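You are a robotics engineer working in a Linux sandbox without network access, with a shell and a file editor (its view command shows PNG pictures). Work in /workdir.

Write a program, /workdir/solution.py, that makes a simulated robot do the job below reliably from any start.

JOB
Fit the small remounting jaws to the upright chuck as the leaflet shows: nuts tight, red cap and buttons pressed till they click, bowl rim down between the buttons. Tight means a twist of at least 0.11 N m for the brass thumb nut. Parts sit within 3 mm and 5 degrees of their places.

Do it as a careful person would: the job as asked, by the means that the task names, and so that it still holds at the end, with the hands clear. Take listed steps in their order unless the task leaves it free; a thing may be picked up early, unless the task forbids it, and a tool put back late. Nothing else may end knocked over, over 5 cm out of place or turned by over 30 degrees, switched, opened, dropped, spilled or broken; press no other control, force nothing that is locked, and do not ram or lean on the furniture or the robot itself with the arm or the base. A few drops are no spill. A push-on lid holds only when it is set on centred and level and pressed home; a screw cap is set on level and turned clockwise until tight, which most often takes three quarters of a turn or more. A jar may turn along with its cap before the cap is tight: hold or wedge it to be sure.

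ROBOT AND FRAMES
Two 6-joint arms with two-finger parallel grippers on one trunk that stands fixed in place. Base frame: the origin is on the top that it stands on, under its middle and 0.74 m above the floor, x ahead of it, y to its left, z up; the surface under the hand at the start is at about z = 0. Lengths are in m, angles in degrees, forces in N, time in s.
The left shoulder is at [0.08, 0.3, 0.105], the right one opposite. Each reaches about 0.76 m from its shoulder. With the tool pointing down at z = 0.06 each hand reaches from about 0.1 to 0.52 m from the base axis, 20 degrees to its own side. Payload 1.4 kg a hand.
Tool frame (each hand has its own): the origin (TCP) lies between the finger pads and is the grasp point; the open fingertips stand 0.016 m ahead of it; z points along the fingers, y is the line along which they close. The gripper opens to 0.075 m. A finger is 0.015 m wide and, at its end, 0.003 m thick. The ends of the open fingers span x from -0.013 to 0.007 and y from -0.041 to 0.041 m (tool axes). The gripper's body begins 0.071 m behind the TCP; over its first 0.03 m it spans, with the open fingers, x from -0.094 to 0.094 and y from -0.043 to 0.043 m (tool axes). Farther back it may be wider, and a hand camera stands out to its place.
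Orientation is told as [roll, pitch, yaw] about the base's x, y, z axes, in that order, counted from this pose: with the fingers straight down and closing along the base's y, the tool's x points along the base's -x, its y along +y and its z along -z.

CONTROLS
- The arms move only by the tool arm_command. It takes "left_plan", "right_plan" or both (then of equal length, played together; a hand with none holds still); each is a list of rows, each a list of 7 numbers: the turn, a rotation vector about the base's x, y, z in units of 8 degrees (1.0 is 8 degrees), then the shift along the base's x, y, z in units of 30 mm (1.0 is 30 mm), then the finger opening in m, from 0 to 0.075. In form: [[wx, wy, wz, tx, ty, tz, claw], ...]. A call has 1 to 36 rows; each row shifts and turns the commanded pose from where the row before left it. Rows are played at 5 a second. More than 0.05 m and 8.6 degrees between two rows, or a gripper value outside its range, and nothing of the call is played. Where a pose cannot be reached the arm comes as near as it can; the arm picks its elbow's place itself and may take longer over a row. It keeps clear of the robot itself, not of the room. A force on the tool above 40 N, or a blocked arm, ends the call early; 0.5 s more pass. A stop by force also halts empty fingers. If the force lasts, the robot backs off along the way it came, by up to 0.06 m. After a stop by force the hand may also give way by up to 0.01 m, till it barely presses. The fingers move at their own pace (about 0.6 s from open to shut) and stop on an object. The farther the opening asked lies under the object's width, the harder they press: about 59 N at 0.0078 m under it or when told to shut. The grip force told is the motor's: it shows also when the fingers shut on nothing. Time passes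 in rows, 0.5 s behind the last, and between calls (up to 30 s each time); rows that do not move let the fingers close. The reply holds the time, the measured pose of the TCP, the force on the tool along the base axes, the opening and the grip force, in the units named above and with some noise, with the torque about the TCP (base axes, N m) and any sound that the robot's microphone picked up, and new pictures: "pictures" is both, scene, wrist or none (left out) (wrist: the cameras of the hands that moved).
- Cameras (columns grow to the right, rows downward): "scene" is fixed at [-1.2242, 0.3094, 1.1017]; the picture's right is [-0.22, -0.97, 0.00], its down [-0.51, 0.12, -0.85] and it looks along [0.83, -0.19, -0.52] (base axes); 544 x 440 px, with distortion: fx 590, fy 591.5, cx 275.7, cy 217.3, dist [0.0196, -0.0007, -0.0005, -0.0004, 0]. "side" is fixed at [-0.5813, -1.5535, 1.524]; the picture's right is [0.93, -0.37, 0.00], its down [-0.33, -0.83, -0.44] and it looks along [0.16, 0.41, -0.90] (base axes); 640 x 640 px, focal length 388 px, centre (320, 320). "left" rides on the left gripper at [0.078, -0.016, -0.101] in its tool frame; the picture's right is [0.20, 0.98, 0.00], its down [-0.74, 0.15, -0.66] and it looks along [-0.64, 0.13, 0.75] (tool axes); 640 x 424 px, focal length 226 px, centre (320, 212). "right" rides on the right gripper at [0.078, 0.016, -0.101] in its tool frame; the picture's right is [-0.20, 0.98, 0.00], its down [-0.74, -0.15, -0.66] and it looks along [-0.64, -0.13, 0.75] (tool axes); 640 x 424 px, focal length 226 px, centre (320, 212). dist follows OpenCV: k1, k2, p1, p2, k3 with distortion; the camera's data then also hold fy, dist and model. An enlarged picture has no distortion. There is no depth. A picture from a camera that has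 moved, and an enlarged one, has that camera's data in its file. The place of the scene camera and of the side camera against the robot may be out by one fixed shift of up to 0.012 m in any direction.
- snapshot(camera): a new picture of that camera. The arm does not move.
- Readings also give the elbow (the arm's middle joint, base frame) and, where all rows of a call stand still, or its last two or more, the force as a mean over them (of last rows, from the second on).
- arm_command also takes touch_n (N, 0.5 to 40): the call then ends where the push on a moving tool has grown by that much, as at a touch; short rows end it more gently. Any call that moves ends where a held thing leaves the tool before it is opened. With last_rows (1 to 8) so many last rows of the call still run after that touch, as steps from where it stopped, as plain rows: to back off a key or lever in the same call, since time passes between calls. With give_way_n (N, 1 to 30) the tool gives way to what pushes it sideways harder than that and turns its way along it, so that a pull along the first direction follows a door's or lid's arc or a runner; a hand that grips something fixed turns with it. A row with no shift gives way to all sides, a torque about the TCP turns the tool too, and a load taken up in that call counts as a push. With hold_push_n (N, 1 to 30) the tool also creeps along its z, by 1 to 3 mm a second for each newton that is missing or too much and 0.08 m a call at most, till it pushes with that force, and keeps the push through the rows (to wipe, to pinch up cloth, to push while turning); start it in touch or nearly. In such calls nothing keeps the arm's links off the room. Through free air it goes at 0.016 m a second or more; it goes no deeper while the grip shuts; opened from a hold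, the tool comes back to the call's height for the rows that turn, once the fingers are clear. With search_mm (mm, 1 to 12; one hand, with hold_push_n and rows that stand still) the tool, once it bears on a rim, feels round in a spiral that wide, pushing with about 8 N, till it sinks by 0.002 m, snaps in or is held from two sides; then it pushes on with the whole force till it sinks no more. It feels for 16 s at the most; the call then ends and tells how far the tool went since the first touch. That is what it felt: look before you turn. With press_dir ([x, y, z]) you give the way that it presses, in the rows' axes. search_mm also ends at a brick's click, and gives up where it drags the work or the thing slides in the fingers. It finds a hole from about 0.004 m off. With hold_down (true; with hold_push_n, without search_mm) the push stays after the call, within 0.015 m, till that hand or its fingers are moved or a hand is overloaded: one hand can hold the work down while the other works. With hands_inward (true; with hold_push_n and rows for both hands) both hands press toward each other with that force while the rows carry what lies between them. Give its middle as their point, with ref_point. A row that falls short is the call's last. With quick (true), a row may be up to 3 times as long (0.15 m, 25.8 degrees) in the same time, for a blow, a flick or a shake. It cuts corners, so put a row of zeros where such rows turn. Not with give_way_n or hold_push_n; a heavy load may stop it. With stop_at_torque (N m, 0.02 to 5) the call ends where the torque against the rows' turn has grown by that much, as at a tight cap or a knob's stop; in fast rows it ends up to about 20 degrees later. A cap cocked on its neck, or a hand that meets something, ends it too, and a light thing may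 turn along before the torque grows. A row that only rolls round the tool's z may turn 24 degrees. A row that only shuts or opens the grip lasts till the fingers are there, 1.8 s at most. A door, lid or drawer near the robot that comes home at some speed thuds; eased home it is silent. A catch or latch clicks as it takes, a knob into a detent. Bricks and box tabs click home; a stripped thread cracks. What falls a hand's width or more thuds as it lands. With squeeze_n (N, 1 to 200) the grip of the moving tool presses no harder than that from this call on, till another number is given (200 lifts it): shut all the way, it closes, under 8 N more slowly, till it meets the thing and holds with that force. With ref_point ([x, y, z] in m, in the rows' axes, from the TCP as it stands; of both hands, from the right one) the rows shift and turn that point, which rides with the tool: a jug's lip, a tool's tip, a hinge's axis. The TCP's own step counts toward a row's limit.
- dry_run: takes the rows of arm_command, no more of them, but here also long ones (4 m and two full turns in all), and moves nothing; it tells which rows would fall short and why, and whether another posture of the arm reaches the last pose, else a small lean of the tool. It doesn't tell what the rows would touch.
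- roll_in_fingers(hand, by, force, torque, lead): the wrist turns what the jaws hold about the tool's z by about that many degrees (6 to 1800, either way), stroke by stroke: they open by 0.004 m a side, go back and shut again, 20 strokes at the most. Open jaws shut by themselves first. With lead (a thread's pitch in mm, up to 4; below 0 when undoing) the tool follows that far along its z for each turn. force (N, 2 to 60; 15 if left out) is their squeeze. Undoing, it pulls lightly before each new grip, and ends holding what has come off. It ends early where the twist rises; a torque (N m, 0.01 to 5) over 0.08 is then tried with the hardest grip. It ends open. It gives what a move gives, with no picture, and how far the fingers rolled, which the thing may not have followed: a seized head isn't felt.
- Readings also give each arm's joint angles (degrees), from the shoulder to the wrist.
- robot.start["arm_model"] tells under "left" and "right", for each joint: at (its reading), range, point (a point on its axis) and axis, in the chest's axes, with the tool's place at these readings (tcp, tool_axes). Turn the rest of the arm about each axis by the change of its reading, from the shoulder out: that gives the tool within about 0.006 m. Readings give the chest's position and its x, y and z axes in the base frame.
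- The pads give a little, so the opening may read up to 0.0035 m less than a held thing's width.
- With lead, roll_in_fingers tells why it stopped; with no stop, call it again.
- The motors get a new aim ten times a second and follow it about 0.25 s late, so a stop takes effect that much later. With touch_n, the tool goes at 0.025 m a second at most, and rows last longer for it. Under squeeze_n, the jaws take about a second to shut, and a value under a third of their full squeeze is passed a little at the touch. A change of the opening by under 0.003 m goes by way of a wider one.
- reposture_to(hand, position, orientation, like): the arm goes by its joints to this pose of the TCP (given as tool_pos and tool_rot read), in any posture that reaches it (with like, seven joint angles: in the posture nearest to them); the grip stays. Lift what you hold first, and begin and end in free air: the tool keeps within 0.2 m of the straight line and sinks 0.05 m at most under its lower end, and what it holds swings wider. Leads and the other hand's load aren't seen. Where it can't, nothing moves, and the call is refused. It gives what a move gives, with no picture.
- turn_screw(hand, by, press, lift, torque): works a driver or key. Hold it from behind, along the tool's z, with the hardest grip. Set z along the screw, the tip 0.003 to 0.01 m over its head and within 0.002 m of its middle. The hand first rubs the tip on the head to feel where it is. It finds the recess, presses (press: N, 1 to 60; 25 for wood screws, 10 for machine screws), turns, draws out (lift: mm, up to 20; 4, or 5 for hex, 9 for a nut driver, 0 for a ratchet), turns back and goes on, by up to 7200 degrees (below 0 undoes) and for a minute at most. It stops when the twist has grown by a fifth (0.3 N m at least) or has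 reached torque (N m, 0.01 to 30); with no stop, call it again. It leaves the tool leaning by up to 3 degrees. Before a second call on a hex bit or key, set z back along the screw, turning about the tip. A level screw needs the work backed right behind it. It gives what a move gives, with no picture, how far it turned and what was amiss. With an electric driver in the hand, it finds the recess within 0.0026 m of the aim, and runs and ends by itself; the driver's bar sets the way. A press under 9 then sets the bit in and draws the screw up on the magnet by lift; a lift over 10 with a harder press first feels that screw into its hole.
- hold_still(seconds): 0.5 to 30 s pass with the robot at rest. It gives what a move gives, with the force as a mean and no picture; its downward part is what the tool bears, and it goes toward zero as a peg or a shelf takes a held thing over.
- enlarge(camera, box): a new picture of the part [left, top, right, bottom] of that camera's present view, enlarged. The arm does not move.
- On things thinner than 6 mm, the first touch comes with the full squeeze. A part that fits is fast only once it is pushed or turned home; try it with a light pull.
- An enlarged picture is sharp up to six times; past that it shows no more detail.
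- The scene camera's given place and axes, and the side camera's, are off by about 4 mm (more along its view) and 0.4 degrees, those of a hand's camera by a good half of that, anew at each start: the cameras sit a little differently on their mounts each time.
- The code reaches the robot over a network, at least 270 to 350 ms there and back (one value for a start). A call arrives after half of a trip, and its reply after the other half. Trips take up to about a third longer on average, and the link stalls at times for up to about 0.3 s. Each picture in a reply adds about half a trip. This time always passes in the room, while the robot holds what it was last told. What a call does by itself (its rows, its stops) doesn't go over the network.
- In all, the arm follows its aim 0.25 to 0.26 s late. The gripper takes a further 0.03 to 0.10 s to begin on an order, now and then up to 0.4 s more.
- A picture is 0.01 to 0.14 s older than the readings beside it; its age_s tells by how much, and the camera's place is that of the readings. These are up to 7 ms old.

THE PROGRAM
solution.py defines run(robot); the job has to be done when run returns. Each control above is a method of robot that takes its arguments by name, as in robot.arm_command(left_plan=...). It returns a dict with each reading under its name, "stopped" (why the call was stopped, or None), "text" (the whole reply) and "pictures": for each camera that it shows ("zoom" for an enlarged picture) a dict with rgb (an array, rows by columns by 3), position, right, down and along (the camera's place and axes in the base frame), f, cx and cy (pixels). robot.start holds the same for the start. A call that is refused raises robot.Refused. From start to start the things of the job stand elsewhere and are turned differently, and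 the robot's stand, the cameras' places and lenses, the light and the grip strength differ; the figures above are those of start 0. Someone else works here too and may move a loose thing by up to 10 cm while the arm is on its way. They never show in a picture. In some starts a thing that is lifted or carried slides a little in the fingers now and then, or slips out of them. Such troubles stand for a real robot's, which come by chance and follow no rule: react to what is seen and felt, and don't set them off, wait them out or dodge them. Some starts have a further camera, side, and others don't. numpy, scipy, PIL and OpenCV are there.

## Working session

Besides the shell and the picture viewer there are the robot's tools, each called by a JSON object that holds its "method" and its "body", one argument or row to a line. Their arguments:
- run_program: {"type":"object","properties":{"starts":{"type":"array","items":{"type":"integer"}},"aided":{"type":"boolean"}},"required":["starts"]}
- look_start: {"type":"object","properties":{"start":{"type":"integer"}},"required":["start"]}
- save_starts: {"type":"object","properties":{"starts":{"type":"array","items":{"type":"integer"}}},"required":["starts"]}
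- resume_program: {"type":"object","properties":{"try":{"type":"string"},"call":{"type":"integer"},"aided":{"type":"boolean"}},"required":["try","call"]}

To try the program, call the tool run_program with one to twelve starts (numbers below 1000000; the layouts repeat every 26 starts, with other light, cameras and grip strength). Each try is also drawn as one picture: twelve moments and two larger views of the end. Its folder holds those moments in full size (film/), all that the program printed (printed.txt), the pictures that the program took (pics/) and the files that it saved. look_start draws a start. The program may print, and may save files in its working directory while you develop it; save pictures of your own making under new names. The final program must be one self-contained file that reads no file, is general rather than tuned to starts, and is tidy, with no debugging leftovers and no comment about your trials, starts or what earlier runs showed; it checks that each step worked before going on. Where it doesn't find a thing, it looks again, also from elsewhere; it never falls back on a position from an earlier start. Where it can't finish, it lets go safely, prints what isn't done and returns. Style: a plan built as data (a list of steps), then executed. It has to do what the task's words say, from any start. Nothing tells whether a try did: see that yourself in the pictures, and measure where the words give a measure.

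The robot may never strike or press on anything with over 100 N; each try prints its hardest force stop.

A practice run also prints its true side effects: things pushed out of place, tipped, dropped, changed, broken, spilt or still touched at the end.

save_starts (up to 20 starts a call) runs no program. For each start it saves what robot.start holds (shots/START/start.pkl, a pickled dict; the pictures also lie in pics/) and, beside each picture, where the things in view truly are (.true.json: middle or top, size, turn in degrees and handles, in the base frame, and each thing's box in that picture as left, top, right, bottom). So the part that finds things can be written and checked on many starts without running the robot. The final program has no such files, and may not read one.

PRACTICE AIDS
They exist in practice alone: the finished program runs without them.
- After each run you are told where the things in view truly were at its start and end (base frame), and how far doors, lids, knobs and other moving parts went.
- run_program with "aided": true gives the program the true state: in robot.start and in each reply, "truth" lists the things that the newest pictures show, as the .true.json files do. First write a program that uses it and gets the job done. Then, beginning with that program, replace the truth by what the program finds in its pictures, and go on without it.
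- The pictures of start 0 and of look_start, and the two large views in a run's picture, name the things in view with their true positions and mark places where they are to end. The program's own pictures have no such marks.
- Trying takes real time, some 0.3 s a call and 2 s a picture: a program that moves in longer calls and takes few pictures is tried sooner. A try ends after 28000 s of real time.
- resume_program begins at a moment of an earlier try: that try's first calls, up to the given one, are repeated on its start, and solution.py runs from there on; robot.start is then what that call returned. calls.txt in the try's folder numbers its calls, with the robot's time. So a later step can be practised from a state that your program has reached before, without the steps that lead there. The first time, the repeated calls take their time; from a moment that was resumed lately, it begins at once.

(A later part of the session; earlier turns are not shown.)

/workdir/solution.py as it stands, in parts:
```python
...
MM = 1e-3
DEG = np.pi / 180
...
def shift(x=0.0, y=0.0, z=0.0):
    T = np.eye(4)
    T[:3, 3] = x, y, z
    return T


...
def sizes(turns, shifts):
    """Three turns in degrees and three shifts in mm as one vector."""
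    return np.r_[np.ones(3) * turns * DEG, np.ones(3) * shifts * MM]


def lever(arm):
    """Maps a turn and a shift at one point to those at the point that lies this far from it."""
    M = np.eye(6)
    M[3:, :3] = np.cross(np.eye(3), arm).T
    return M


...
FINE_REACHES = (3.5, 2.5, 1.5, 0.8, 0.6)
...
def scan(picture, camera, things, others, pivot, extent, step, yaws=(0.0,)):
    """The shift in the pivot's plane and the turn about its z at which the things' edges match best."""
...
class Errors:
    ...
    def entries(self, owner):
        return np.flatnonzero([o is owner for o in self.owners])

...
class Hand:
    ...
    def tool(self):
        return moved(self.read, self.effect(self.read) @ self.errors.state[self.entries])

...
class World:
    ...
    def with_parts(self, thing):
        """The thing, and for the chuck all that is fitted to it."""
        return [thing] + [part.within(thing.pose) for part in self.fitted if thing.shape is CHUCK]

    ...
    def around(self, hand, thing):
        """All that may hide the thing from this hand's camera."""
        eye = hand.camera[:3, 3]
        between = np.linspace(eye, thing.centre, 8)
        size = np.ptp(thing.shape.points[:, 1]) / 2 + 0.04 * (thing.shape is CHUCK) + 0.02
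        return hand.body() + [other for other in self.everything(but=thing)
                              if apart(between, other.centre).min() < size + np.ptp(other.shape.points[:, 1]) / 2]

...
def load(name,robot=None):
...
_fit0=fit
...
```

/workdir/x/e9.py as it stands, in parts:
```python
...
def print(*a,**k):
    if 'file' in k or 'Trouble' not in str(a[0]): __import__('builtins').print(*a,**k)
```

```bash
cd /workdir; grep -v "steer miss" runs/058_start73/log.txt | awk '/STEP quarter/{p=1} p' | cut -c1-190 | head -150; ls runs/058_start73 | head -60
```

```text
 149.7 #56 STEP quarter
 149.7 #56 PICK right quarter [ 308. -285.    6.] lean 0 tilt 5 q [ -5.   3.  36. -42.  -3. -59.] real 218
 158.1 #59   look r quarter True q1.00 n182 [-0.09  0.11  0.02  0.22 -0.6  -0.33]
 162.8 #62   look r quarter True q0.98 n161 [ 0.05  0.1   1.67  0.25 -1.25 -0.35]
 165.3 #63   held [-0.2  -0.07 -1.26 -1.69  0.89  1.  ] op 0.0583
 165.3 #63 PUT right [285. -99.  72.]
 171.6 #66   hold True q0.82 n135 [-0.05 -0.08  0.    0.03  0.01  0.02] op 0.0583
 171.6 #66   look r chuck True q0.80 n130 [-0.11  0.17 -0.01 -0.72  1.56  0.81]
 171.6 #66   aim tip [ 2.14 -1.56 33.98] lean 0.2
 174.0 #68   hold True q0.84 n140 [-0.08 -0.06  0.    0.04  0.   -0.02] op 0.0583
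 174.0 #68   look r chuck True q0.78 n135 [-0.04 -0.04  0.14 -0.1   0.72  0.09]
 174.0 #68   aim tip [-0.41 -0.54 23.88] lean 0.3
 175.9 #70   hold True q0.84 n138 [-0.07 -0.05  0.03 -0.    0.06  0.01] op 0.0583
 175.9 #70   look r chuck True q0.79 n144 [-0.09  0.01 -0.03  0.23 -0.35  0.11]
 175.9 #70   aim tip [ 0.62  0.87 23.83] lean 0.3
 177.8 #72   hold True q0.81 n133 [-0.08 -0.03 -0.01  0.05 -0.01 -0.01] op 0.0583
 177.8 #72   look r chuck True q0.79 n137 [-0.11  0.01  0.01 -0.03 -0.07  0.09]
 177.8 #72   aim tip [ 0.26  0.54 23.93] lean 0.2
 179.8 #74   hold True q0.85 n140 [-0.09 -0.04 -0.05  0.08 -0.02 -0.01] op 0.0583
 179.8 #74   look r chuck True q0.80 n138 [ 0.    0.1   0.06 -0.39 -0.05 -0.03]
 179.8 #74   aim tip [-0.35 -0.58 23.8 ] lean 0.3
 181.7 #76   hold True q0.83 n137 [-0.06 -0.02 -0.05  0.08 -0.01  0.01] op 0.0583
 181.7 #76   look r chuck True q0.83 n150 [ 0.02  0.01 -0.02  0.05  0.06 -0.08]
 181.7 #76   aim tip [ 0.76  0.83 23.77] lean 0.2
 186.1 #78   press 3 F [1.94, 1.98, 3.44] off [-0.66  0.16  0.31 -1.13 -0.06]
 190.6 #81   put -> []
 190.6 #82   look r chuck True q0.60 n233 [-0.05 -0.12  0.06  0.12 -0.29  0.13]
 190.6 #82   measure quarter True q0.88 n161 [-0.52  3.83  0.21 -0.5  -0.33 -0.97]
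 190.6 #82   confirm quarter True [ 0.6 -0.8  2.9] lean 3.9
 190.6 #82 PICK right quarter [ 429. -276.    6.] lean 0 tilt 5 q [ -4.  26.   7. -33.  -4. -90.] real 284
 198.6 #85   look r quarter True q0.98 n178 [-0.09  0.07  0.    0.25 -1.05  0.21]
 203.3 #88   look r quarter True q0.96 n160 [ 0.11 -0.    1.32 -0.37 -0.93 -0.4 ]
 205.7 #89   held [-0.23 -0.06 -0.88 -1.67  0.92  0.9 ] op 0.0583
 205.7 #89 PUT right [285. -99.  72.]
 216.1 #93   hold True q0.89 n146 [ 0.05  0.07 -0.09  0.09 -0.1  -0.02] op 0.0583
 216.1 #93   look r chuck True q0.69 n136 [-0.01  0.36  0.31 -0.55 -0.84  0.83]
 216.1 #93   aim tip [ 0.53  0.08 34.84] lean 0.3
 218.4 #95   hold True q0.88 n145 [-0.03  0.03 -0.12  0.18 -0.18 -0.03] op 0.0583
 218.4 #95   look r chuck True q0.69 n138 [ 0.    0.2   0.11 -0.64 -0.02  0.01]
 218.4 #95   aim tip [ 0.94  0.29 24.72] lean 0.2
 220.3 #97   hold True q0.87 n143 [-0.01  0.06 -0.16  0.18 -0.18 -0.02] op 0.0583
 220.3 #97   look r chuck True q0.70 n141 [-0.01  0.09  0.15 -0.78  0.28 -0.09]
 220.3 #97   aim tip [ 0.55  0.17 24.6 ] lean 0.2
 222.3 #99   hold True q0.90 n148 [-0.03  0.05 -0.15  0.19 -0.2  -0.03] op 0.0583
 222.3 #99   look r chuck True q0.69 n139 [ 0.02  0.04  0.13 -0.29  0.24  0.  ]
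 222.3 #99   aim tip [ 0.49  0.16 24.58] lean 0.3
 226.7 #101   press 3 F [1.23, 1.49, 2.21] off [-0.66  0.36  1.01  0.02 -1.62]
 231.2 #104   put -> []
 231.2 #105   look r chuck True q0.57 n267 [ 0.08  0.28 -0.28  0.5  -0.96 -0.02]
 231.2 #105   measure quarter True q0.91 n166 [-0.55  4.47 -0.07 -0.95 -0.71 -2.29]
 231.2 #105   confirm quarter True [1.2 0.7 2.2] lean 4.5
 231.2 #105 PICK right quarter [  48. -168.    6.] lean 0 tilt -5 q [ 68. -13.  52. -35.   5. -32.] real 339
 238.4 #108   look r quarter True q0.98 n179 [-0.25  0.17 -0.22 -0.67 -0.8  -1.3 ]
 243.0 #111   look r quarter True q0.99 n173 [-0.21  0.05  1.47 -0.42 -3.92 -0.05]
 245.5 #112   held [-0.12 -0.3  -1.1   1.57 -1.35 -0.54] op 0.0593
 245.5 #112 PUT right [ 285. -100.   72.]
 251.7 #114   SETTLE off [-0.08 -0.1  -0.32  4.13  1.54  0.23] F [-1.6, -0.4, 0.6]
 251.7 #115   hold True q0.90 n156 [-0.48  1.35 28.43  0.08  5.73 -0.17] op 0.0591
 251.7 #115 TROUBLE a quarter has turned in the fingers
 254.6 #119   hold True q0.91 n158 [ 0.03  0.04 -0.21  0.01 -0.01  0.02] op 0.0591
 254.6 #119 SET DOWN right quarter firm True
 254.6 #119   stopover [ 294. -278.    5.] lean 4 tilt -30
 262.9 #121   SETTLE off [ 2.97  0.78 -1.56 -3.2  -1.47 -3.37] F [0.3, 1.2, 0.2]
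 266.3 #122   press 3 F [1.09, 0.28, 2.24] off [-1.13 -0.81  0.19  2.16 -1.67  2.93]
 270.7 #126   lies? quarter [ 307. -293.   -0.] lean 0
 270.7 #126   found quarter [ 243. -301.    6.] lean 0 q0.98 n179 [-0.01 -0.05 11.95 -6.93  2.25  1.88]
 270.7 #127   lies? button [ 101. -354.    9.] lean 45
 270.7 #128   lies? button [  95. -338.   17.] lean 135
 270.7 #129   lies? button [  88. -325.    9.] lean 90
 270.7 #130   lies? button [ 100. -354.    9.] lean 45
 270.7 #130 PICK right quarter [ 243. -301.    6.] lean 0 tilt 5 q [-12. -14.  51. -40.  -2. -57.] real 411
 287.9 #133   look r quarter True q0.98 n179 [-0.21  0.1  -0.03  0.69 -1.4  -0.61]
 292.5 #136   look r quarter True q0.94 n153 [-0.16  0.07 -0.68 -1.21 -1.03 -0.29]
 295.0 #137   held [-0.03 -0.24  0.8  -1.21 -0.88  0.28] op 0.0584
 295.0 #137 PUT right [ 286. -100.   72.]
 301.8 #140   hold True q0.80 n131 [ 0.06 -0.04  0.2  -0.05  0.02 -0.  ] op 0.0586
 301.8 #140   look r chuck True q0.55 n241 [-0.1   0.34  0.27 -0.67 -0.03  1.49]
 301.8 #140   aim tip [-0.72  0.28 35.91] lean 0.2
 304.1 #142   hold True q0.82 n134 [ 0.02 -0.05  0.16 -0.08  0.07  0.03] op 0.0586
 304.1 #142   look r chuck True q0.53 n228 [ 0.09  0.23  0.01 -0.16 -0.45  0.28]
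 304.1 #142   aim tip [-0.14  0.69 23.5 ] lean 0.1
 306.1 #144   hold True q0.82 n133 [ 0.03 -0.05  0.15 -0.08  0.07  0.03] op 0.0586
 306.1 #144   look r chuck True q0.52 n228 [-0.05  0.04  0.04  0.26 -0.42  0.09]
 306.1 #144   aim tip [-1.41  0.06 23.74] lean 0.4
 308.1 #146   hold True q0.82 n133 [ 0.06 -0.04  0.13 -0.06  0.05  0.01] op 0.0586
 308.1 #146   look r chuck True q0.54 n237 [-0.07  0.08 -0.01  0.01 -0.35 -0.16]
 308.1 #146   aim tip [-0.92 -0.1  23.52] lean 0.4
 310.0 #148   hold True q0.82 n133 [ 0.03 -0.05  0.11 -0.08  0.08  0.03] op 0.0586
 310.0 #148   look r chuck True q0.53 n233 [-0.07  0.04  0.24 -0.42  0.22 -0.06]
 310.0 #148   aim tip [ 0.67  0.01 23.43] lean 0.5
 311.9 #150   hold True q0.82 n134 [ 0.05 -0.04  0.07 -0.06  0.06  0.02] op 0.0586
 311.9 #150   look r chuck True q0.53 n234 [ 0.16  0.02  0.1  -0.54  1.05  0.33]
 311.9 #150   aim tip [-1.03 -0.86 23.66] lean 0.6
 316.3 #152   press 3 F [1.51, 1.13, 2.1] off [-0.54  0.26  1.3  -0.04 -1.74]
 320.7 #155   put -> []
 320.7 #156   look r chuck True q0.47 n292 [ 0.02  0.1  -0.05 -0.34  0.28 -0.43]
 320.7 #156   measure quarter True q0.90 n163 [ 0.71  3.89 -0.1  -0.4   0.77 -1.73]
 320.7 #156   confirm quarter True [0.9 0.7 2.2] lean 4.0
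 320.7 #156 PICK left quarter [443.  92.   6.] lean 0 tilt 20 q [-28.  36.  -8. -35. -20. -59.] real 483
 334.0 #160   look l quarter True q0.98 n179 [ 0.46  0.51  0.03  1.36 -1.4  -0.37]
 338.6 #163   look l quarter True q0.98 n158 [ 0.11  0.24 -1.53 -0.   -1.12 -0.3 ]
 341.1 #164   held [0.87 0.   1.39 0.32 0.52 0.18] op 0.0582
 341.1 #164 PUT left [ 286. -100.   73.]
 347.1 #167   hold True q0.89 n144 [ 0.11  0.03 -0.06 -0.11  0.18 -0.04] op 0.0582
 347.1 #167   look l chuck False q0.10 n41 [-0.04  0.11  0.83 21.6   9.36  0.61]
 347.1 #167 TROUBLE the chuck doesn't show as it should
 348.9 #170   hold True q0.91 n146 [ 0.11  0.04 -0.07 -0.13  0.19 -0.04] op 0.0582
 351.0 #171 PUT left [ 286. -100.   73.]
 355.6 #174   hold True q0.90 n145 [ 0.09  0.04 -0.08 -0.16  0.21 -0.05] op 0.0582
 355.6 #174   look l chuck False q0.09 n40 [ 0.24 -0.09  1.53 13.83 14.19 -0.34]
 355.6 #174 TROUBLE the chuck doesn't show as it should
 357.4 #177   hold True q0.88 n141 [ 0.11  0.03 -0.08 -0.17  0.21 -0.05] op 0.0582
 359.4 #178 PUT left [ 286. -100.   73.]
 366.1 #182   hold True q0.89 n143 [ 0.09  0.01 -0.12 -0.2   0.24 -0.04] op 0.0582
 366.1 #182   look l chuck False q0.10 n46 [ 0.18 -0.15 -0.34 13.21  8.59 -1.45]
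 366.1 #182 TROUBLE the chuck doesn't show as it should
 367.9 #185   hold True q0.85 n137 [ 0.1   0.01 -0.15 -0.13  0.17 -0.04] op 0.0582
 369.9 #186 SET DOWN left quarter firm True
 369.9 #186   stopover [333. 324.   1.] lean 0 tilt 20
 377.4 #188   look l bowl True q0.86 n56 [-0.06  0.17 -0.19  2.85 -0.97  0.45]
 380.7 #189   press 3 F [-0.01, 0.41, 1.07] off [-0.16  0.93  0.12 -4.48 -0.27  0.72]
 385.2 #192   look l bowl True q0.93 n66 [ 0.07  0.18  0.03  0.93  0.09 -0.1 ]
 385.2 #193   lies? quarter [329. 323.  -1.] lean 0
 385.2 #193   found quarter [315. 380.   6.] lean 0 q0.97 n175 [ 0.02 -0.04 -0.01  0.06  0.03 -0.07]
 385.2 #194   lies? button [469. 277.  57.] lean 135
 385.2 #195   lies? button [469. 268.  57.] lean 135
 385.2 #196   lies? button [332. 487.   9.] lean 90
 385.2 #197   lies? button [470. 282.  49.] lean 90
 385.2 #197 PICK left quarter [315. 380.   6.] lean 0 tilt 20 q [ 14.  -9.  49. -56.   5.  23.] real 603
 400.8 #200   look l quarter True q0.97 n170 [-0.01 -0.    0.13  0.37 -0.11  0.21]
 405.4 #203   look l quarter True q0.95 n131 [-0.08 -0.02 -0.64 -0.9   2.33  0.13]
 407.9 #204   held [ 0.62  0.16  0.6  -0.31  0.66  0.31] op 0.0588
 407.9 #204 PUT left [ 286. -100.   73.]
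 415.5 #207   hold True q0.85 n119 [ 0.07  0.08 -0.1  -0.28  0.26 -0.12] op 0.0588
 415.5 #207   look l chuck False q0.08 n42 [-0.03 -0.35  0.32 16.78  9.88 -1.07]
 415.5 #207 TROUBLE the chuck doesn't show as it should
 417.4 #210   hold True q0.84 n117 [ 0.04  0.07 -0.11 -0.26  0.19 -0.12] op 0.0588
 419.5 #211 PUT left [ 286. -100.   73.]
 424.1 #214   hold True q0.81 n114 [ 0.03  0.07 -0.15 -0.26  0.21 -0.13] op 0.0588
 424.1 #214   look l chuck False q0.11 n54 [-0.03 -0.06  0.25 14.34  9.25 -0.99]
 424.1 #214 TROUBLE the chuck doesn't show as it should
 425.9 #217   hold True q0.84 n117 [ 0.03  0.05 -0.17 -0.31  0.23 -0.13] op 0.0588
 428.0 #218 PUT left [ 286. -100.   73.]
 434.6 #222   hold True q0.84 n118 [ 0.01  0.05 -0.21 -0.34  0.27 -0.13] op 0.0588
 434.6 #222   look l chuck False q0.08 n42 [ 0.13 -0.1   0.02 16.32 10.4  -0.89]
 434.6 #222 TROUBLE the chuck doesn't show as it should
 436.6 #225   hold True q0.86 n120 [ 0.03  0.02 -0.22 -0.32  0.25 -0.12] op 0.0588
 438.6 #226 SET DOWN left quarter firm True
 438.6 #226   stopover [394.  65.   1.] lean 1 tilt 20
 448.1 #229   press 3 F [0.41, 0.09, 0.91] off [ 0.46  0.87  0.02 -1.68  1.63  0.58]
aim0115.pkl
aim0167.pkl
aim0174.pkl
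aim0182.pkl
aim0207.pkl
aim0214.pkl
aim0222.pkl
aim0248.pkl
aim0255.pkl
aim0263.pkl
aim0289.pkl
aim0297.pkl
aim0304.pkl
aim0332.pkl
aim0339.pkl
aim0346.pkl
aim0373.pkl
aim0380.pkl
aim0403.pkl
aim0410.pkl
aim0432.pkl
aim0439.pkl
aim0446.pkl
aim0468.pkl
aim0476.pkl
aim0513.pkl
calls.txt
film
film.png
log.txt
m0030_pickfail.jpg
m0050_lined.jpg
m0056_put.jpg
m0076_lined.jpg
m0082_put.jpg
m0099_lined.jpg
m0105_put.jpg
m0114_settle.jpg
m0115_aimfail.jpg
m0121_settle.jpg
m0130_setdown.jpg
m0150_lined.jpg
m0156_put.jpg
m0167_aimfail.jpg
m0174_aimfail.jpg
m0182_aimfail.jpg
m0197_setdown.jpg
m0207_aimfail.jpg
m0214_aimfail.jpg
m0222_aimfail.jpg
m0238_setdown.jpg
m0248_aimfail.jpg
m0255_aimfail.jpg
m0263_aimfail.jpg
m0279_setdown.jpg
m0289_aimfail.jpg
m0297_aimfail.jpg
m0304_aimfail.jpg
m0321_setdown.jpg
m0332_aimfail.jpg
```

```bash
cd /workdir && cat src/c_vision.py
```

```text
# ---------------------------------------------------------------- fitting shapes to pictures

class Picture:
    def __init__(self, data):
        self.rgb = cv2.GaussianBlur(np.asarray(data["rgb"], np.float32), (0, 0), 0.6)
        self.f = data["f"]
        self.centre = np.array([data["cx"], data["cy"]]) - 0.5
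        self.size = np.array(self.rgb.shape[1::-1])

    def project(self, camera, points):
        local = (points - camera[:3, 3]) @ camera[:3, :3]
        return self.centre + self.f * local[..., :2] / np.maximum(local[..., 2:], 1e-3)

    def inside(self, pixels, border=2):
        return np.all((pixels > border) & (pixels < self.size - 1 - border), axis=-1)

    def sample(self, pixels, image=None):
        pixels = np.clip(pixels, -1e4, 1e4).astype(np.float32)
        return cv2.remap(self.rgb if image is None else image, pixels[..., 0], pixels[..., 1],
                         cv2.INTER_LINEAR, borderMode=cv2.BORDER_REPLICATE)

    def tints(self):
        red, green, blue = np.moveaxis(np.log(self.rgb + 4), -1, 0)
        return np.dstack([red - green, blue - green, green])

    def cover(self, camera, things):
        """The pixels in which these things show."""
        mask = np.zeros(self.rgb.shape[:2], np.uint8)
        for points in (piece for thing in things for piece in thing.pieces()):
            if ((points - camera[:3, 3]) @ camera[:3, 2]).min() > 0.01:
                cv2.fillConvexPoly(mask, cv2.convexHull(self.project(camera, points).astype(np.int32)), 1)
        return cv2.dilate(mask, np.ones((7, 7), np.uint8)) > 0

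    def normals(self, camera, edges):
        """Where the edge points show, and the direction across each toward its inner side."""
        pixels = self.project(camera, edges.points)
        along = unit(self.project(camera, edges.points + 1e-4 * edges.tangents) - pixels)
        across = along[:, ::-1] * [1, -1]
        inner = self.project(camera, edges.points + 1e-4 * edges.inward) - pixels
        return pixels, across * np.where((inner * across).sum(1) < 0, -1, 1)[:, None]

    def find_edges(self, pixels, across, colours, reach):
        """For each point: how far across it the best edge lies, and that edge's contrast."""
        step = 0.5 if reach < 8 else 1.0
        offsets = np.arange(-np.ceil(reach / step) - 3, np.ceil(reach / step) + 4) * step
        line = pixels[:, None] + across[:, None] * offsets[:, None]
        aside = (across[:, ::-1] * [1, -1])[:, None]
        values = sum(self.sample(line + k * aside) for k in (-1, 0, 1)) / 3
        slope = ndimage.gaussian_filter1d(values, 0.7 / step, axis=1, order=1, mode="nearest") / step
        strength = contrast(slope, colours[:, None])
        peak = (strength[:, 1:-1] >= strength[:, :-2]) & (strength[:, 1:-1] > strength[:, 2:])
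        nearness = np.exp(-0.7 * (offsets[1:-1] / reach) ** 2) * (abs(offsets[1:-1]) <= reach)
        merit = np.sqrt(np.maximum(strength[:, 1:-1], 0)) * peak * nearness
        rows, best = np.arange(len(pixels)), merit.argmax(1) + 1
        before, top, after = (strength[rows, best + k] for k in (-1, 0, 1))
        fine = np.clip(0.5 * (before - after) / np.minimum(before - 2 * top + after, -1e-6), -1, 1)
        return offsets[best] + step * fine, top * (merit.max(1) > 0)


def contrast(slope, colours):
    signed = (slope * colours).sum(-1)
    return np.where(np.any(colours != 0, axis=-1), signed, norm(slope, axis=-1) * 0.7)


def visible_edges(camera, things, others, margin=1.0 * MM):
    """The things' edges that nothing hides, and the index of the thing that each belongs to."""
    eye, parts, owners = camera[:3, 3], [], []
    for index, thing in enumerate(things):
        edges = thing.edges(eye)
        parts.append(edges)
        owners.append(np.full(len(edges.points), index))
    edges, owners = join(parts), np.concatenate(owners)
    shown = (edges.points - eye) @ camera[:3, 2] > 0.02
    for index, thing in enumerate(things):
        if len(things) > 1:
            shown &= ~(thing.hides(eye, edges.points, 0.3 * MM) & (owners != index))
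    for other in others:
        shown &= ~other.hides(eye, edges.points, margin)
    return Edges(*(a[shown] for a in edges)), owners[shown]


Fit = namedtuple("Fit", "change quality count spread shares")
NO_FIT = Fit(np.zeros(6), 0.0, 0, np.eye(6), np.zeros(0))
FAINT = 1.6
FINE_REACHES = (3.5, 2.5, 1.5, 0.8, 0.6)


def fit(pictures, camera, things, others, pivot, doubt, reaches, start=None):
    """The rigid change that brings the things onto the edges in the pictures.

    doubt is the covariance of the change: turns about and shifts along the
    pivot's axes. reaches says how far the edges are sought in each round, in mm.
    """
    x = np.zeros(6) if start is None else np.array(start, float)
    prior = np.linalg.inv(doubt)

    def seen_from():
        return pivot @ inv(twist(x)) @ inv(pivot) @ camera

    for reach in reaches:
        view = seen_from()
        back = view @ inv(camera)
        hiding = [other.within(back) for other in others]
        edges, owners = visible_edges(view, things, hiding, max(1.0, reach / 2) * MM)
        rounds, free = [], np.ones(len(owners), bool)
        for picture in sorted(pictures, key=lambda p: -p.f):
            pixels, across = picture.normals(view, edges)
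            scale = picture.f / np.maximum((edges.points - view[:3, 3]) @ view[:3, 2], 0.02)
            use = free & picture.inside(pixels, 4)
            if use.sum() < 3:
                continue
            free &= ~use
            span = max(1.5, reach * MM * np.median(scale[use]))
            offset, strength = picture.find_edges(pixels[use], across[use], edges.colours[use], span)
            noise = np.hypot(0.25, max(0.1, reach / 6) * MM * scale[use])
            rounds.append((picture, carry(inv(pivot), edges.points[use]), pixels[use] + across[use] * offset[:, None],
                           across[use], np.clip(strength / FAINT - 1, 0, 3) / 3, noise, owners[use]))
        if not rounds:
            return NO_FIT
        for _ in range(5):
            information, pull, good = prior.copy(), -prior @ x, []
            for picture, points, found, across, trust, noise, _ in rounds:
                to_camera = inv(camera) @ pivot
                turned = points @ twist(x)[:3, :3].T
                local = carry(to_camera, turned + x[3:])
                error = ((picture.centre + picture.f * local[:, :2] / local[:, 2:] - found) * across).sum(1)
                push = np.c_[across, -(across * local[:, :2]).sum(1) / local[:, 2]] * picture.f / local[:, 2:]
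                push = push @ to_camera[:3, :3]
                rows = np.c_[np.cross(turned, push), push]
                weight = trust / (1 + (error / noise / 1.5) ** 2) ** 2 / noise ** 2 / 4
                information += (rows * weight[:, None]).T @ rows
                pull -= rows.T @ (weight * error)
                good.append((abs(error) < 2 * noise) & (trust > 0))
            x += np.linalg.solve(information, pull)
    good, owners = np.concatenate(good), np.concatenate([r[-1] for r in rounds])
    shares = np.bincount(owners, good, len(things)) / np.maximum(np.bincount(owners, None, len(things)), 8)
    return Fit(x, good.mean(), int(good.sum()), np.linalg.inv(information), shares)


def scan(picture, camera, things, others, pivot, extent, step, yaws=(0.0,)):
    """The shift in the pivot's plane and the turn about its z at which the things' edges match best."""
    distance = max(norm(pivot[:3, 3] - camera[:3, 3]), 0.05)
    blurred = cv2.GaussianBlur(picture.rgb, (0, 0), max(0.5, 0.4 * step * picture.f / distance))
    slopes = [cv2.Sobel(blurred, cv2.CV_32F, 1 - k, k) / 8 for k in (0, 1)]
    ticks = np.arange(-np.ceil(extent / step), np.ceil(extent / step) + 1) * step
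    grid = np.array([(x, y, 0) for x in ticks for y in ticks if np.hypot(x, y) <= extent + step])
    best = (-1.0, np.zeros(6))
    for yaw in yaws:
        change = pivot @ turn(2, yaw) @ inv(pivot)
        edges, _ = visible_edges(camera, [thing.within(change) for thing in things], others)
        if len(edges.points) < 8:
            continue
        edges = Edges(*(a[::len(a) // 250 + 1] for a in edges))
        _, across = picture.normals(camera, edges)
        pixels = picture.project(camera, edges.points + (grid @ pivot[:3, :3].T)[:, None])
        slope = sum(picture.sample(pixels, slopes[k]) * across[:, k, None] for k in (0, 1))
        strength = np.clip(contrast(slope, edges.colours), 0, None)
        inside = picture.inside(pixels)
        score = (inside * strength / (strength + 4)).sum(1) / np.maximum(inside.sum(1), 0.6 * inside.sum(1).max() + 1)
        i = score.argmax()
        if score[i] > best[0]:
            best = (score[i], np.r_[0, 0, yaw, grid[i]])
    return best[1]


# ---------------------------------------------------------------- finding things by their colour

class Grid:
    """A value for each cell of a level area."""

    def __init__(self, cell, low=(-0.2, -0.9), high=(0.9, 0.9)):
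        self.cell, self.low = cell, np.array(low)
        self.values = np.zeros(np.ceil((np.array(high) - low) / cell).astype(int) + 1, np.float32)

    def index(self, points):
        return np.round((points[..., :2] - self.low) / self.cell).astype(np.int32)

    def at(self, points):
        i = np.clip(self.index(points), 0, np.array(self.values.shape) - 1)
        return self.values[i[..., 0], i[..., 1]]

    def points(self):
        return np.dstack([np.moveaxis(np.indices(self.values.shape), 0, -1) * self.cell + self.low, 0 * self.values])

    def tops(self):
        return (self.points() + self.values[..., None] * [0, 0, 1]).reshape(-1, 3)

    def pile(self, things):
        """Sets each cell to the height of the things above it."""
        layers = []
        for points in (piece for thing in things for piece in thing.pieces()):
            heights = np.linspace(points[:, 2].min(), points[:, 2].max(), 5)
            layers += [(top, points[points[:, 2] >= bottom]) for bottom, top in zip(heights, heights[1:])]
        for top, points in sorted(layers, key=lambda layer: layer[0]):
            cv2.fillConvexPoly(self.values, cv2.convexHull(self.index(points)[:, ::-1].copy()), max(float(top), 0.0))
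        return self


def table_tint(picture, fingers):
    """The tint of the green table top, which is told from the grey in these pixels of the fingers."""
    tints = picture.tints()
    grey = np.median(tints[ndimage.binary_erosion(fingers, iterations=10)], axis=0)
    green = tints[np.all((tints - grey) * [-1, -1, 1] > [0.14, 0.07, 0], axis=-1)]
    if len(green) < 7500:
        return None
    return np.median(green[norm((green - np.median(green, axis=0))[:, :2], axis=1) < 0.08], axis=0)


def likeness(tints, tint):
    """How much each pixel looks like this tint, from 0 to 1."""
    spread = np.array([0.08 + 0.16 * abs(tint[0]), 0.1 + 0.2 * abs(tint[1]), 0.3 + 0.3 * abs(tint[2])])
    return (1 / (1 + (((tints - tint) / spread) ** 2).sum(-1) ** 2 / 9)).astype(np.float32)


def stencil(thing, count=48):
    """Points on top of the thing, and points just beside it, low and high."""
    size = np.ptp(carry(thing.pose, thing.shape.points), axis=0)[:2].max()
    grid = Grid(size / 40, (-0.8 * size,) * 2, (0.8 * size,) * 2).pile([thing])
    filled = grid.values > 0
    away = ndimage.distance_transform_edt(~filled)
    inside = grid.tops()[ndimage.binary_erosion(filled, iterations=2).ravel()]
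    beside = grid.points()[(away > 1.5) & (away < 3)]
    inside, beside = (p[np.argsort(np.arctan2(p[:, 1], p[:, 0]))][np.linspace(0, len(p) - 1, count).astype(int)]
                      for p in (inside, beside))
    return np.array([inside, beside, beside + [0, 0, np.median(inside[:, 2])]])


def blots(picture, camera, alike, blind, thing, places, yaws):
    """The places and turns at which the thing would explain the pixels of its colour, the best first."""
    points = stencil(thing)
    tops = places + [0, 0, np.median(points[0, :, 2])]
    pixels = picture.project(camera, tops)
    seen = picture.inside(pixels) & ((tops - camera[:3, 3]) @ camera[:3, 2] > 0.03)
    places, pixels = places[seen], pixels[seen].astype(int)
    places = places[cv2.blur(alike * ~blind, (11, 11))[pixels[:, 1], pixels[:, 0]] > 0.2][:30000]
    if not len(places):
        return
    image, scores = np.dstack([alike, ~blind]).astype(np.float32), []
    for yaw in yaws:
        pixels = picture.project(camera, places[:, None] + carry(turn(2, yaw), points.reshape(-1, 3)))
        values = picture.sample(pixels, image)
        known = (picture.inside(pixels) * values[..., 1]).reshape(len(places), 3, -1)
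        like = values[..., 0].reshape(known.shape) * known + 0.3 * (1 - known)
        scores.append(like[:, 0].mean(1) - like[:, 1:].min(1).mean(1))
    scores = np.array(scores)
    while scores.max() > 0.25:
        i, j = np.unravel_index(scores.argmax(), scores.shape)
        yield level(*places[j], yaws[i])
        same = np.ix_(np.cos(yaws - yaws[i]) > 0.5, apart(places, places[j]) < 0.45 * np.ptp(points[0, :, 1]))
        scores[same] = 0
```

```bash
cd /workdir && head -70 runs/058_start73/log.txt | grep -v "steer miss" | cut -c1-150 | head -50; python3 - <<'E'
from PIL import Image
fs=['m0050_lined','m0150_lined','m0156_put','m0167_aimfail']
M=Image.new('RGB',(1280,424*4))
for i,f in enumerate(fs): M.paste(Image.open('runs/058_start73/%s.jpg'%f),(0,424*i))
M.save('v/a.png')
E
```

```text
   0.0 #1   found quarter [447.  76.   6.] lean 0 q0.80 n127 [-1.94  1.81 -9.96 -4.63  1.77  5.65]
   0.0 #1   found bowl [475. 317.  31.] lean 0 q0.78 n108 [-0.16  0.27 -0.47 20.56  2.63 -1.86]
   0.0 #2   found quarter [ 432. -298.    6.] lean 0 q0.99 n177 [ 1.68 -0.36  8.33 -1.98 -2.51 -0.32]
   0.0 #2   found quarter [ 310. -306.    6.] lean 0 q0.97 n92 [ 0.01 -0.   14.38 -9.42  8.01  0.03]
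   0.0 #2 VISIT left [383. 142. 204.] [-25.  12. -17. -15.  -2.   9.]
  16.4 #4   look l quarter True q0.81 n147 [ -0.88   0.57  -0.41 -15.96  -2.53   1.52]
  16.4 #4   look l bowl True q0.72 n116 [-0.39  0.3   0.6  -0.08  0.64 -1.67]
  16.4 #4 VISIT left [380. 258. 277.] [  2.  -9.  -5. -13.  -8.  94.]
  24.6 #5   look l bowl True q0.94 n150 [ 0.33 -0.24 -0.12  0.3  -0.11 -1.51]
  24.6 #5 VISIT left [323. 180. 241.] [-16. -15.   7. -10.  -6. 113.]
  30.9 #6   look l quarter True q0.77 n114 [ 0.09 -0.02 -0.31 -1.42  0.15  0.27]
  30.9 #6   look l bowl True q0.96 n101 [-0.21  0.24  0.25 -0.88  0.3  -1.18]
  30.9 #6   found board [264. 122.   9.] lean 0 q0.98 n128 [-0.06  0.46 -0.39 -4.5   7.12  2.17]
  30.9 #6   found cap [278.  39.  23.] lean 0 q0.76 n59 [ 0.05 -0.    0.01  1.05  0.11 -0.22]
  30.9 #6   found nut [208. 196.  25.] lean 0 q0.68 n64 [ 0.02  0.03 -0.01  0.42 -1.56  0.07]
  30.9 #6   found nut [216. 155.  25.] lean 0 q0.55 n52 [ 0.   -0.    0.    2.21 -1.06 -0.01]
  30.9 #6   found button [271.  80.  21.] lean 0 q0.93 n41 [-0.02  0.02  0.01  0.04 -0.79 -0.08]
  30.9 #6   found button [312.  87.  21.] lean 0 q0.93 n41 [-0.03 -0.02 -0.   -0.71  0.29 -0.03]
  30.9 #6   found button [264. 121.  21.] lean 0 q0.95 n42 [ 0.04  0.02 -0.01 -0.92  1.34 -0.02]
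  30.9 #6   found button [257. 163.  21.] lean 0 q1.00 n44 [ 0.02  0.03  0.01 -2.08  0.69 -0.03]
  30.9 #6   found button [298. 170.  21.] lean 0 q1.00 n44 [ 0.02  0.01  0.    0.05  1.81 -0.02]
  30.9 #6   found button [291. 211.  21.] lean 0 q1.00 n44 [ 0.03  0.01  0.01 -0.93  1.04 -0.07]
  30.9 #6   found button [250. 204.  21.] lean 0 q0.91 n40 [ 0.01  0.02  0.01 -0.2   2.7  -0.03]
  30.9 #6   found button [305. 128.  21.] lean 0 q0.86 n38 [-0.   -0.   -0.01  1.1  -0.69  0.  ]
  30.9 #6 VISIT left [200. 100. 219.] [-47. -14.   6. -10.  -6.  45.]
  40.9 #7   look l board True q0.94 n133 [ 0.36  0.07 -0.08 -2.27  1.91 -0.57]
  40.9 #7   found nut [229.  75.  25.] lean 0 q0.64 n60 [ 0.01 -0.01 -0.   -0.31  0.24 -0.02]
  40.9 #7 VISIT right [ 339. -282.  237.] [ -6.  -7.  -3.  -9.   5. -61.]
  54.5 #9   look r quarter True q0.98 n178 [-0.59 -0.41  0.02  2.    0.03  1.62]
  54.5 #9   look r quarter True q0.86 n157 [-0.01  0.01 -0.3   1.26  0.12 -0.72]
  54.5 #9 VISIT right [ 220. -100.  283.] [ 35. -22.   3. -12.   8. -87.]
  59.3 #10   found quarter [  56. -170.    6.] lean 0 q0.90 n154 [-0.29 -0.22  9.55 -1.17  2.06 -1.25]
  59.3 #10   found chuck [290. -98.  50.] lean 0 q0.77 n202 [ 0.01 -0.2   3.34 -0.72 -3.01  0.71]
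  59.3 #10 VISIT right [ 197. -181.  178.] [ 41. -17.  16.  -9.   1.   9.]
  65.4 #11   look r quarter True q0.97 n176 [ 0.08 -0.03  0.37  2.34  9.34  0.72]
  65.4 #11   look r quarter True q0.96 n174 [-0.01  0.03 -0.01  0.95  0.03 -0.6 ]
  65.4 #11   look r chuck True q0.65 n164 [-0.02 -0.02  0.12 -1.38 -3.72 -0.43]
  65.4 #11   found nut [193.  91.   7.] lean 0 q0.64 n68 [ 0.02  0.01  0.01  0.24 -1.89  0.21]
  65.4 #11 VISIT right [ 239. -320.  180.] [-16. -19.  17.  -9.   3. -20.]
  70.2 #12   look r quarter True q0.98 n165 [ 0.06 -0.1  -0.12  0.04 -0.49  0.58]
  70.2 #12   look r quarter True q0.88 n161 [ 0.05 -0.03 -0.07  0.21  0.09 -0.3 ]
  70.2 #12 STEP cap
  70.2 #12 PICK right cap [278.  40.  23.] lean 0 tilt 5 q [ 54.  36. -14. -28.   2.   5.] real 99
  77.6 #15   look r board False q0.32 n34 [ 0.21  0.05  0.24 -0.8   0.91  1.46]
  77.6 #15   look r cap False q0.07 n5 [ 0.1  -0.16 -0.01  4.24  5.58  0.86]
  77.6 #15   look r quarter False q0.26 n21 [ -0.15   0.15  -0.01 -17.64  -4.51  -7.75]
  77.6 #15   found board [223. 117.   9.] lean 0 q0.92 n116 [  0.34   0.05 -10.07   8.39   9.11   1.59]
  77.6 #16   lies? cap [237.  34.  18.] lean 1
  77.6 #16   found cap [237.  34.  22.] lean 2 q0.91 n71 [-0.44 -0.37  0.   -0.04  0.03  0.03]
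  77.6 #17   lies? nut [167. 192.  18.] lean 0
```

View /workdir/v/a.png

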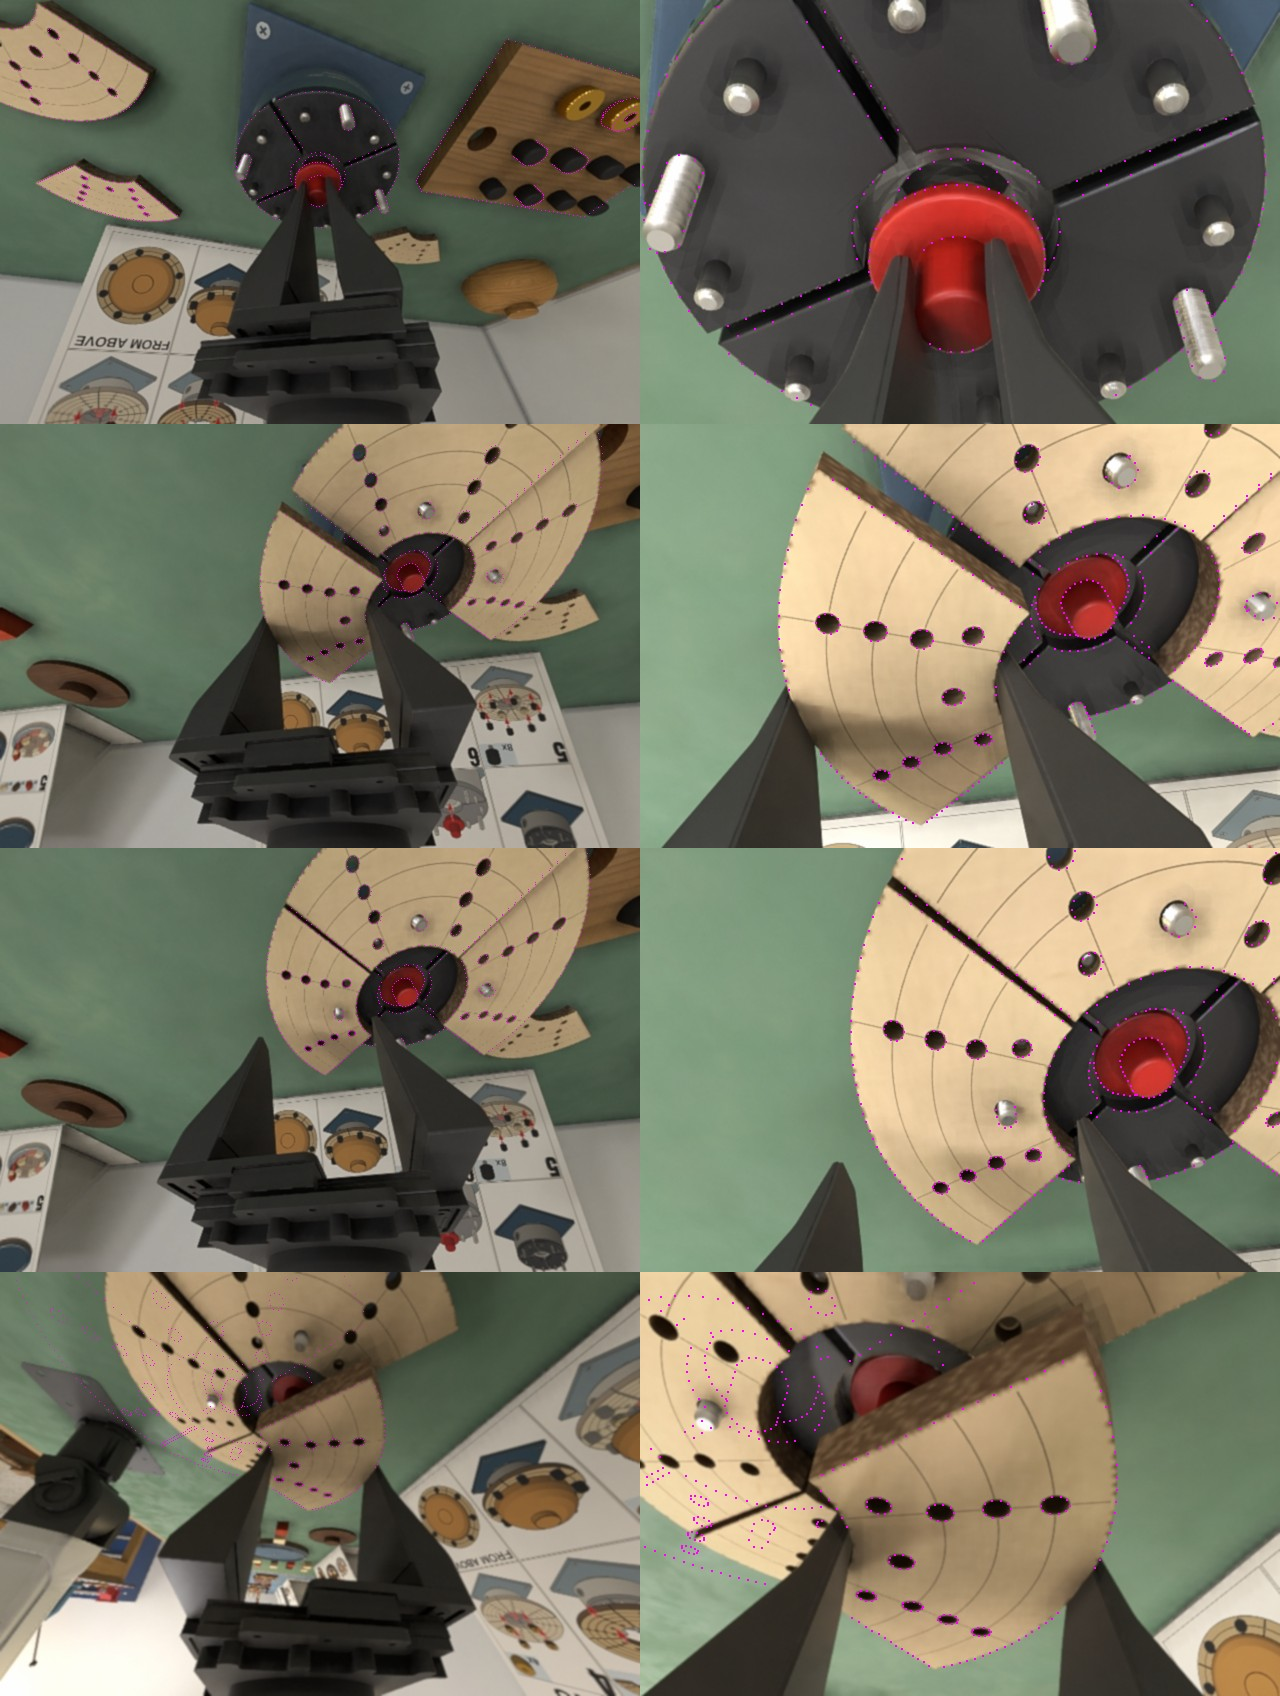

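```bash
cd /workdir && cat > t53.py <<'E'
import sys,time,glob
import solution as S
from solution import *
for fn in sys.argv[1:]:
    f=load(fn);w=f.world
    h=next(h for h in w.hands if h.held)
    thing=w.chuck;errors=w.errors
    effect=np.zeros((6,len(errors.state)))
    effect[:,h.entries]=-lever(thing.centre-h.tool[:3,3])@h.effect(h.read);effect[:,errors.entries(thing)]=np.eye(6)
    print(fn,h.name,'doubt',np.sqrt(np.diag(effect@errors.spread@effect.T))/U, len(h.pictures))
    pivot=shift(*thing.centre)
    for ext,step in ((36,2.6),(50,3.5),(60,4.3),(60,3),(75,4)):
        t=time.time()
        st=scan(h.pictures[0],h.camera,w.with_parts(thing),w.around(h,thing),pivot,ext*MM,step*MM,np.arange(-3,4)*2.5*DEG)
        r=S._fit0(h.pictures,h.camera,w.with_parts(thing),w.around(h,thing),pivot,np.diag(sizes(3,20)**2),(5,4)+FINE_REACHES,st)
        print('  ',ext,step,st/U,'->',r.change/U,'q%.2f n%d'%(r.quality,r.count),'%.1fs'%(time.time()-t))
E
python3 t53.py runs/058_start73/aim0167.pkl runs/058_start73/aim0207.pkl runs/058_start73/aim0332.pkl runs/058_start73/aim0513.pkl; grep -l "chuck doesn't" runs/0[345]*/log.txt; ls runs/0[345]*/aim*.pkl | grep -v 058_start73 | wc -l
```

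```text
runs/058_start73/aim0167.pkl left doubt [0.41 0.39 1.07 8.19 7.16 1.8 ] 2
   36 2.6 [ 0.   0.   0.  36.4  5.2  0. ] -> [ 0.42 -1.35  1.48 38.54  8.83  5.16] q0.35 n121 0.3s
   50 3.5 [ 0.   0.   0.  38.5  7.   0. ] -> [-0.16 -0.61  0.82 38.75  9.03  5.  ] q0.33 n114 0.3s
   60 4.3 [ 0.   0.   2.5 38.7  8.6  0. ] -> [-0.12 -1.49  1.23 38.9   9.45  5.76] q0.32 n110 0.3s
   60 3 [ 0.  0.  0. 36.  6.  0.] -> [ 0.38 -1.79  1.62 38.91  9.87  6.1 ] q0.33 n113 0.4s
   75 4 [ 0.   0.   2.5 36.   8.   0. ] -> [ 0.37 -1.75  1.6  38.91  9.85  6.05] q0.32 n112 0.4s
runs/058_start73/aim0207.pkl left doubt [0.43 0.41 1.04 7.95 7.05 1.81] 2
   36 2.6 [ 0.   0.   2.5 36.4  7.8  0. ] -> [-0.54  0.42  0.09 39.74  8.29  0.86] q0.46 n221 0.3s
   50 3.5 [ 0.   0.   0.  38.5  7.   0. ] -> [-0.54  0.42  0.09 39.74  8.29  0.86] q0.46 n220 0.3s
   60 4.3 [ 0.   0.   0.  38.7  8.6  0. ] -> [-0.54  0.41  0.09 39.74  8.29  0.86] q0.46 n220 0.3s
   60 3 [ 0.  0.  0. 39.  6.  0.] -> [-0.54  0.41  0.09 39.74  8.29  0.86] q0.46 n220 0.4s
   75 4 [ 0.  0.  0. 40.  8.  0.] -> [-0.54  0.41  0.09 39.74  8.29  0.86] q0.46 n221 0.4s
runs/058_start73/aim0332.pkl left doubt [0.41 0.4  1.04 7.9  7.   1.51] 2
   36 2.6 [ 0.   0.   5.  36.4  7.8  0. ] -> [-0.56  0.36 -0.02 39.57  7.61  1.03] q0.47 n228 0.3s
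   50 3.5 [ 0.   0.   0.  38.5  7.   0. ] -> [-0.56  0.36 -0.02 39.57  7.61  1.03] q0.47 n228 0.3s
   60 4.3 [ 0.   0.   0.  38.7  8.6  0. ] -> [-0.56  0.36 -0.02 39.57  7.61  1.02] q0.47 n229 0.3s
   60 3 [ 0.  0.  0. 39.  6.  0.] -> [-0.56  0.36 -0.02 39.57  7.61  1.03] q0.47 n228 0.4s
   75 4 [ 0.  0.  0. 40.  8.  0.] -> [-0.56  0.36 -0.02 39.57  7.61  1.02] q0.47 n229 0.4s
runs/058_start73/aim0513.pkl left doubt [0.4  0.38 1.   7.55 6.81 1.46] 2
   36 2.6 [ 0.   0.  -2.5 36.4  7.8  0. ] -> [-0.65  0.22  0.02 40.39  7.27  0.24] q0.46 n229 0.3s
   50 3.5 [ 0.   0.   2.5 42.   7.   0. ] -> [-0.65  0.22  0.02 40.39  7.28  0.24] q0.46 n228 0.3s
   60 4.3 [ 0.   0.   0.  38.7  8.6  0. ] -> [-0.65  0.22  0.02 40.39  7.28  0.24] q0.46 n228 0.3s
   60 3 [ 0.   0.   2.5 42.   9.   0. ] -> [-0.65  0.22  0.02 40.39  7.27  0.24] q0.45 n226 0.4s
   75 4 [ 0.  0.  0. 40.  8.  0.] -> [-0.65  0.22  0.02 40.39  7.28  0.24] q0.46 n228 0.4s
runs/052_start204/log.txt
runs/052_start208/log.txt
runs/058_start73/log.txt
12
```

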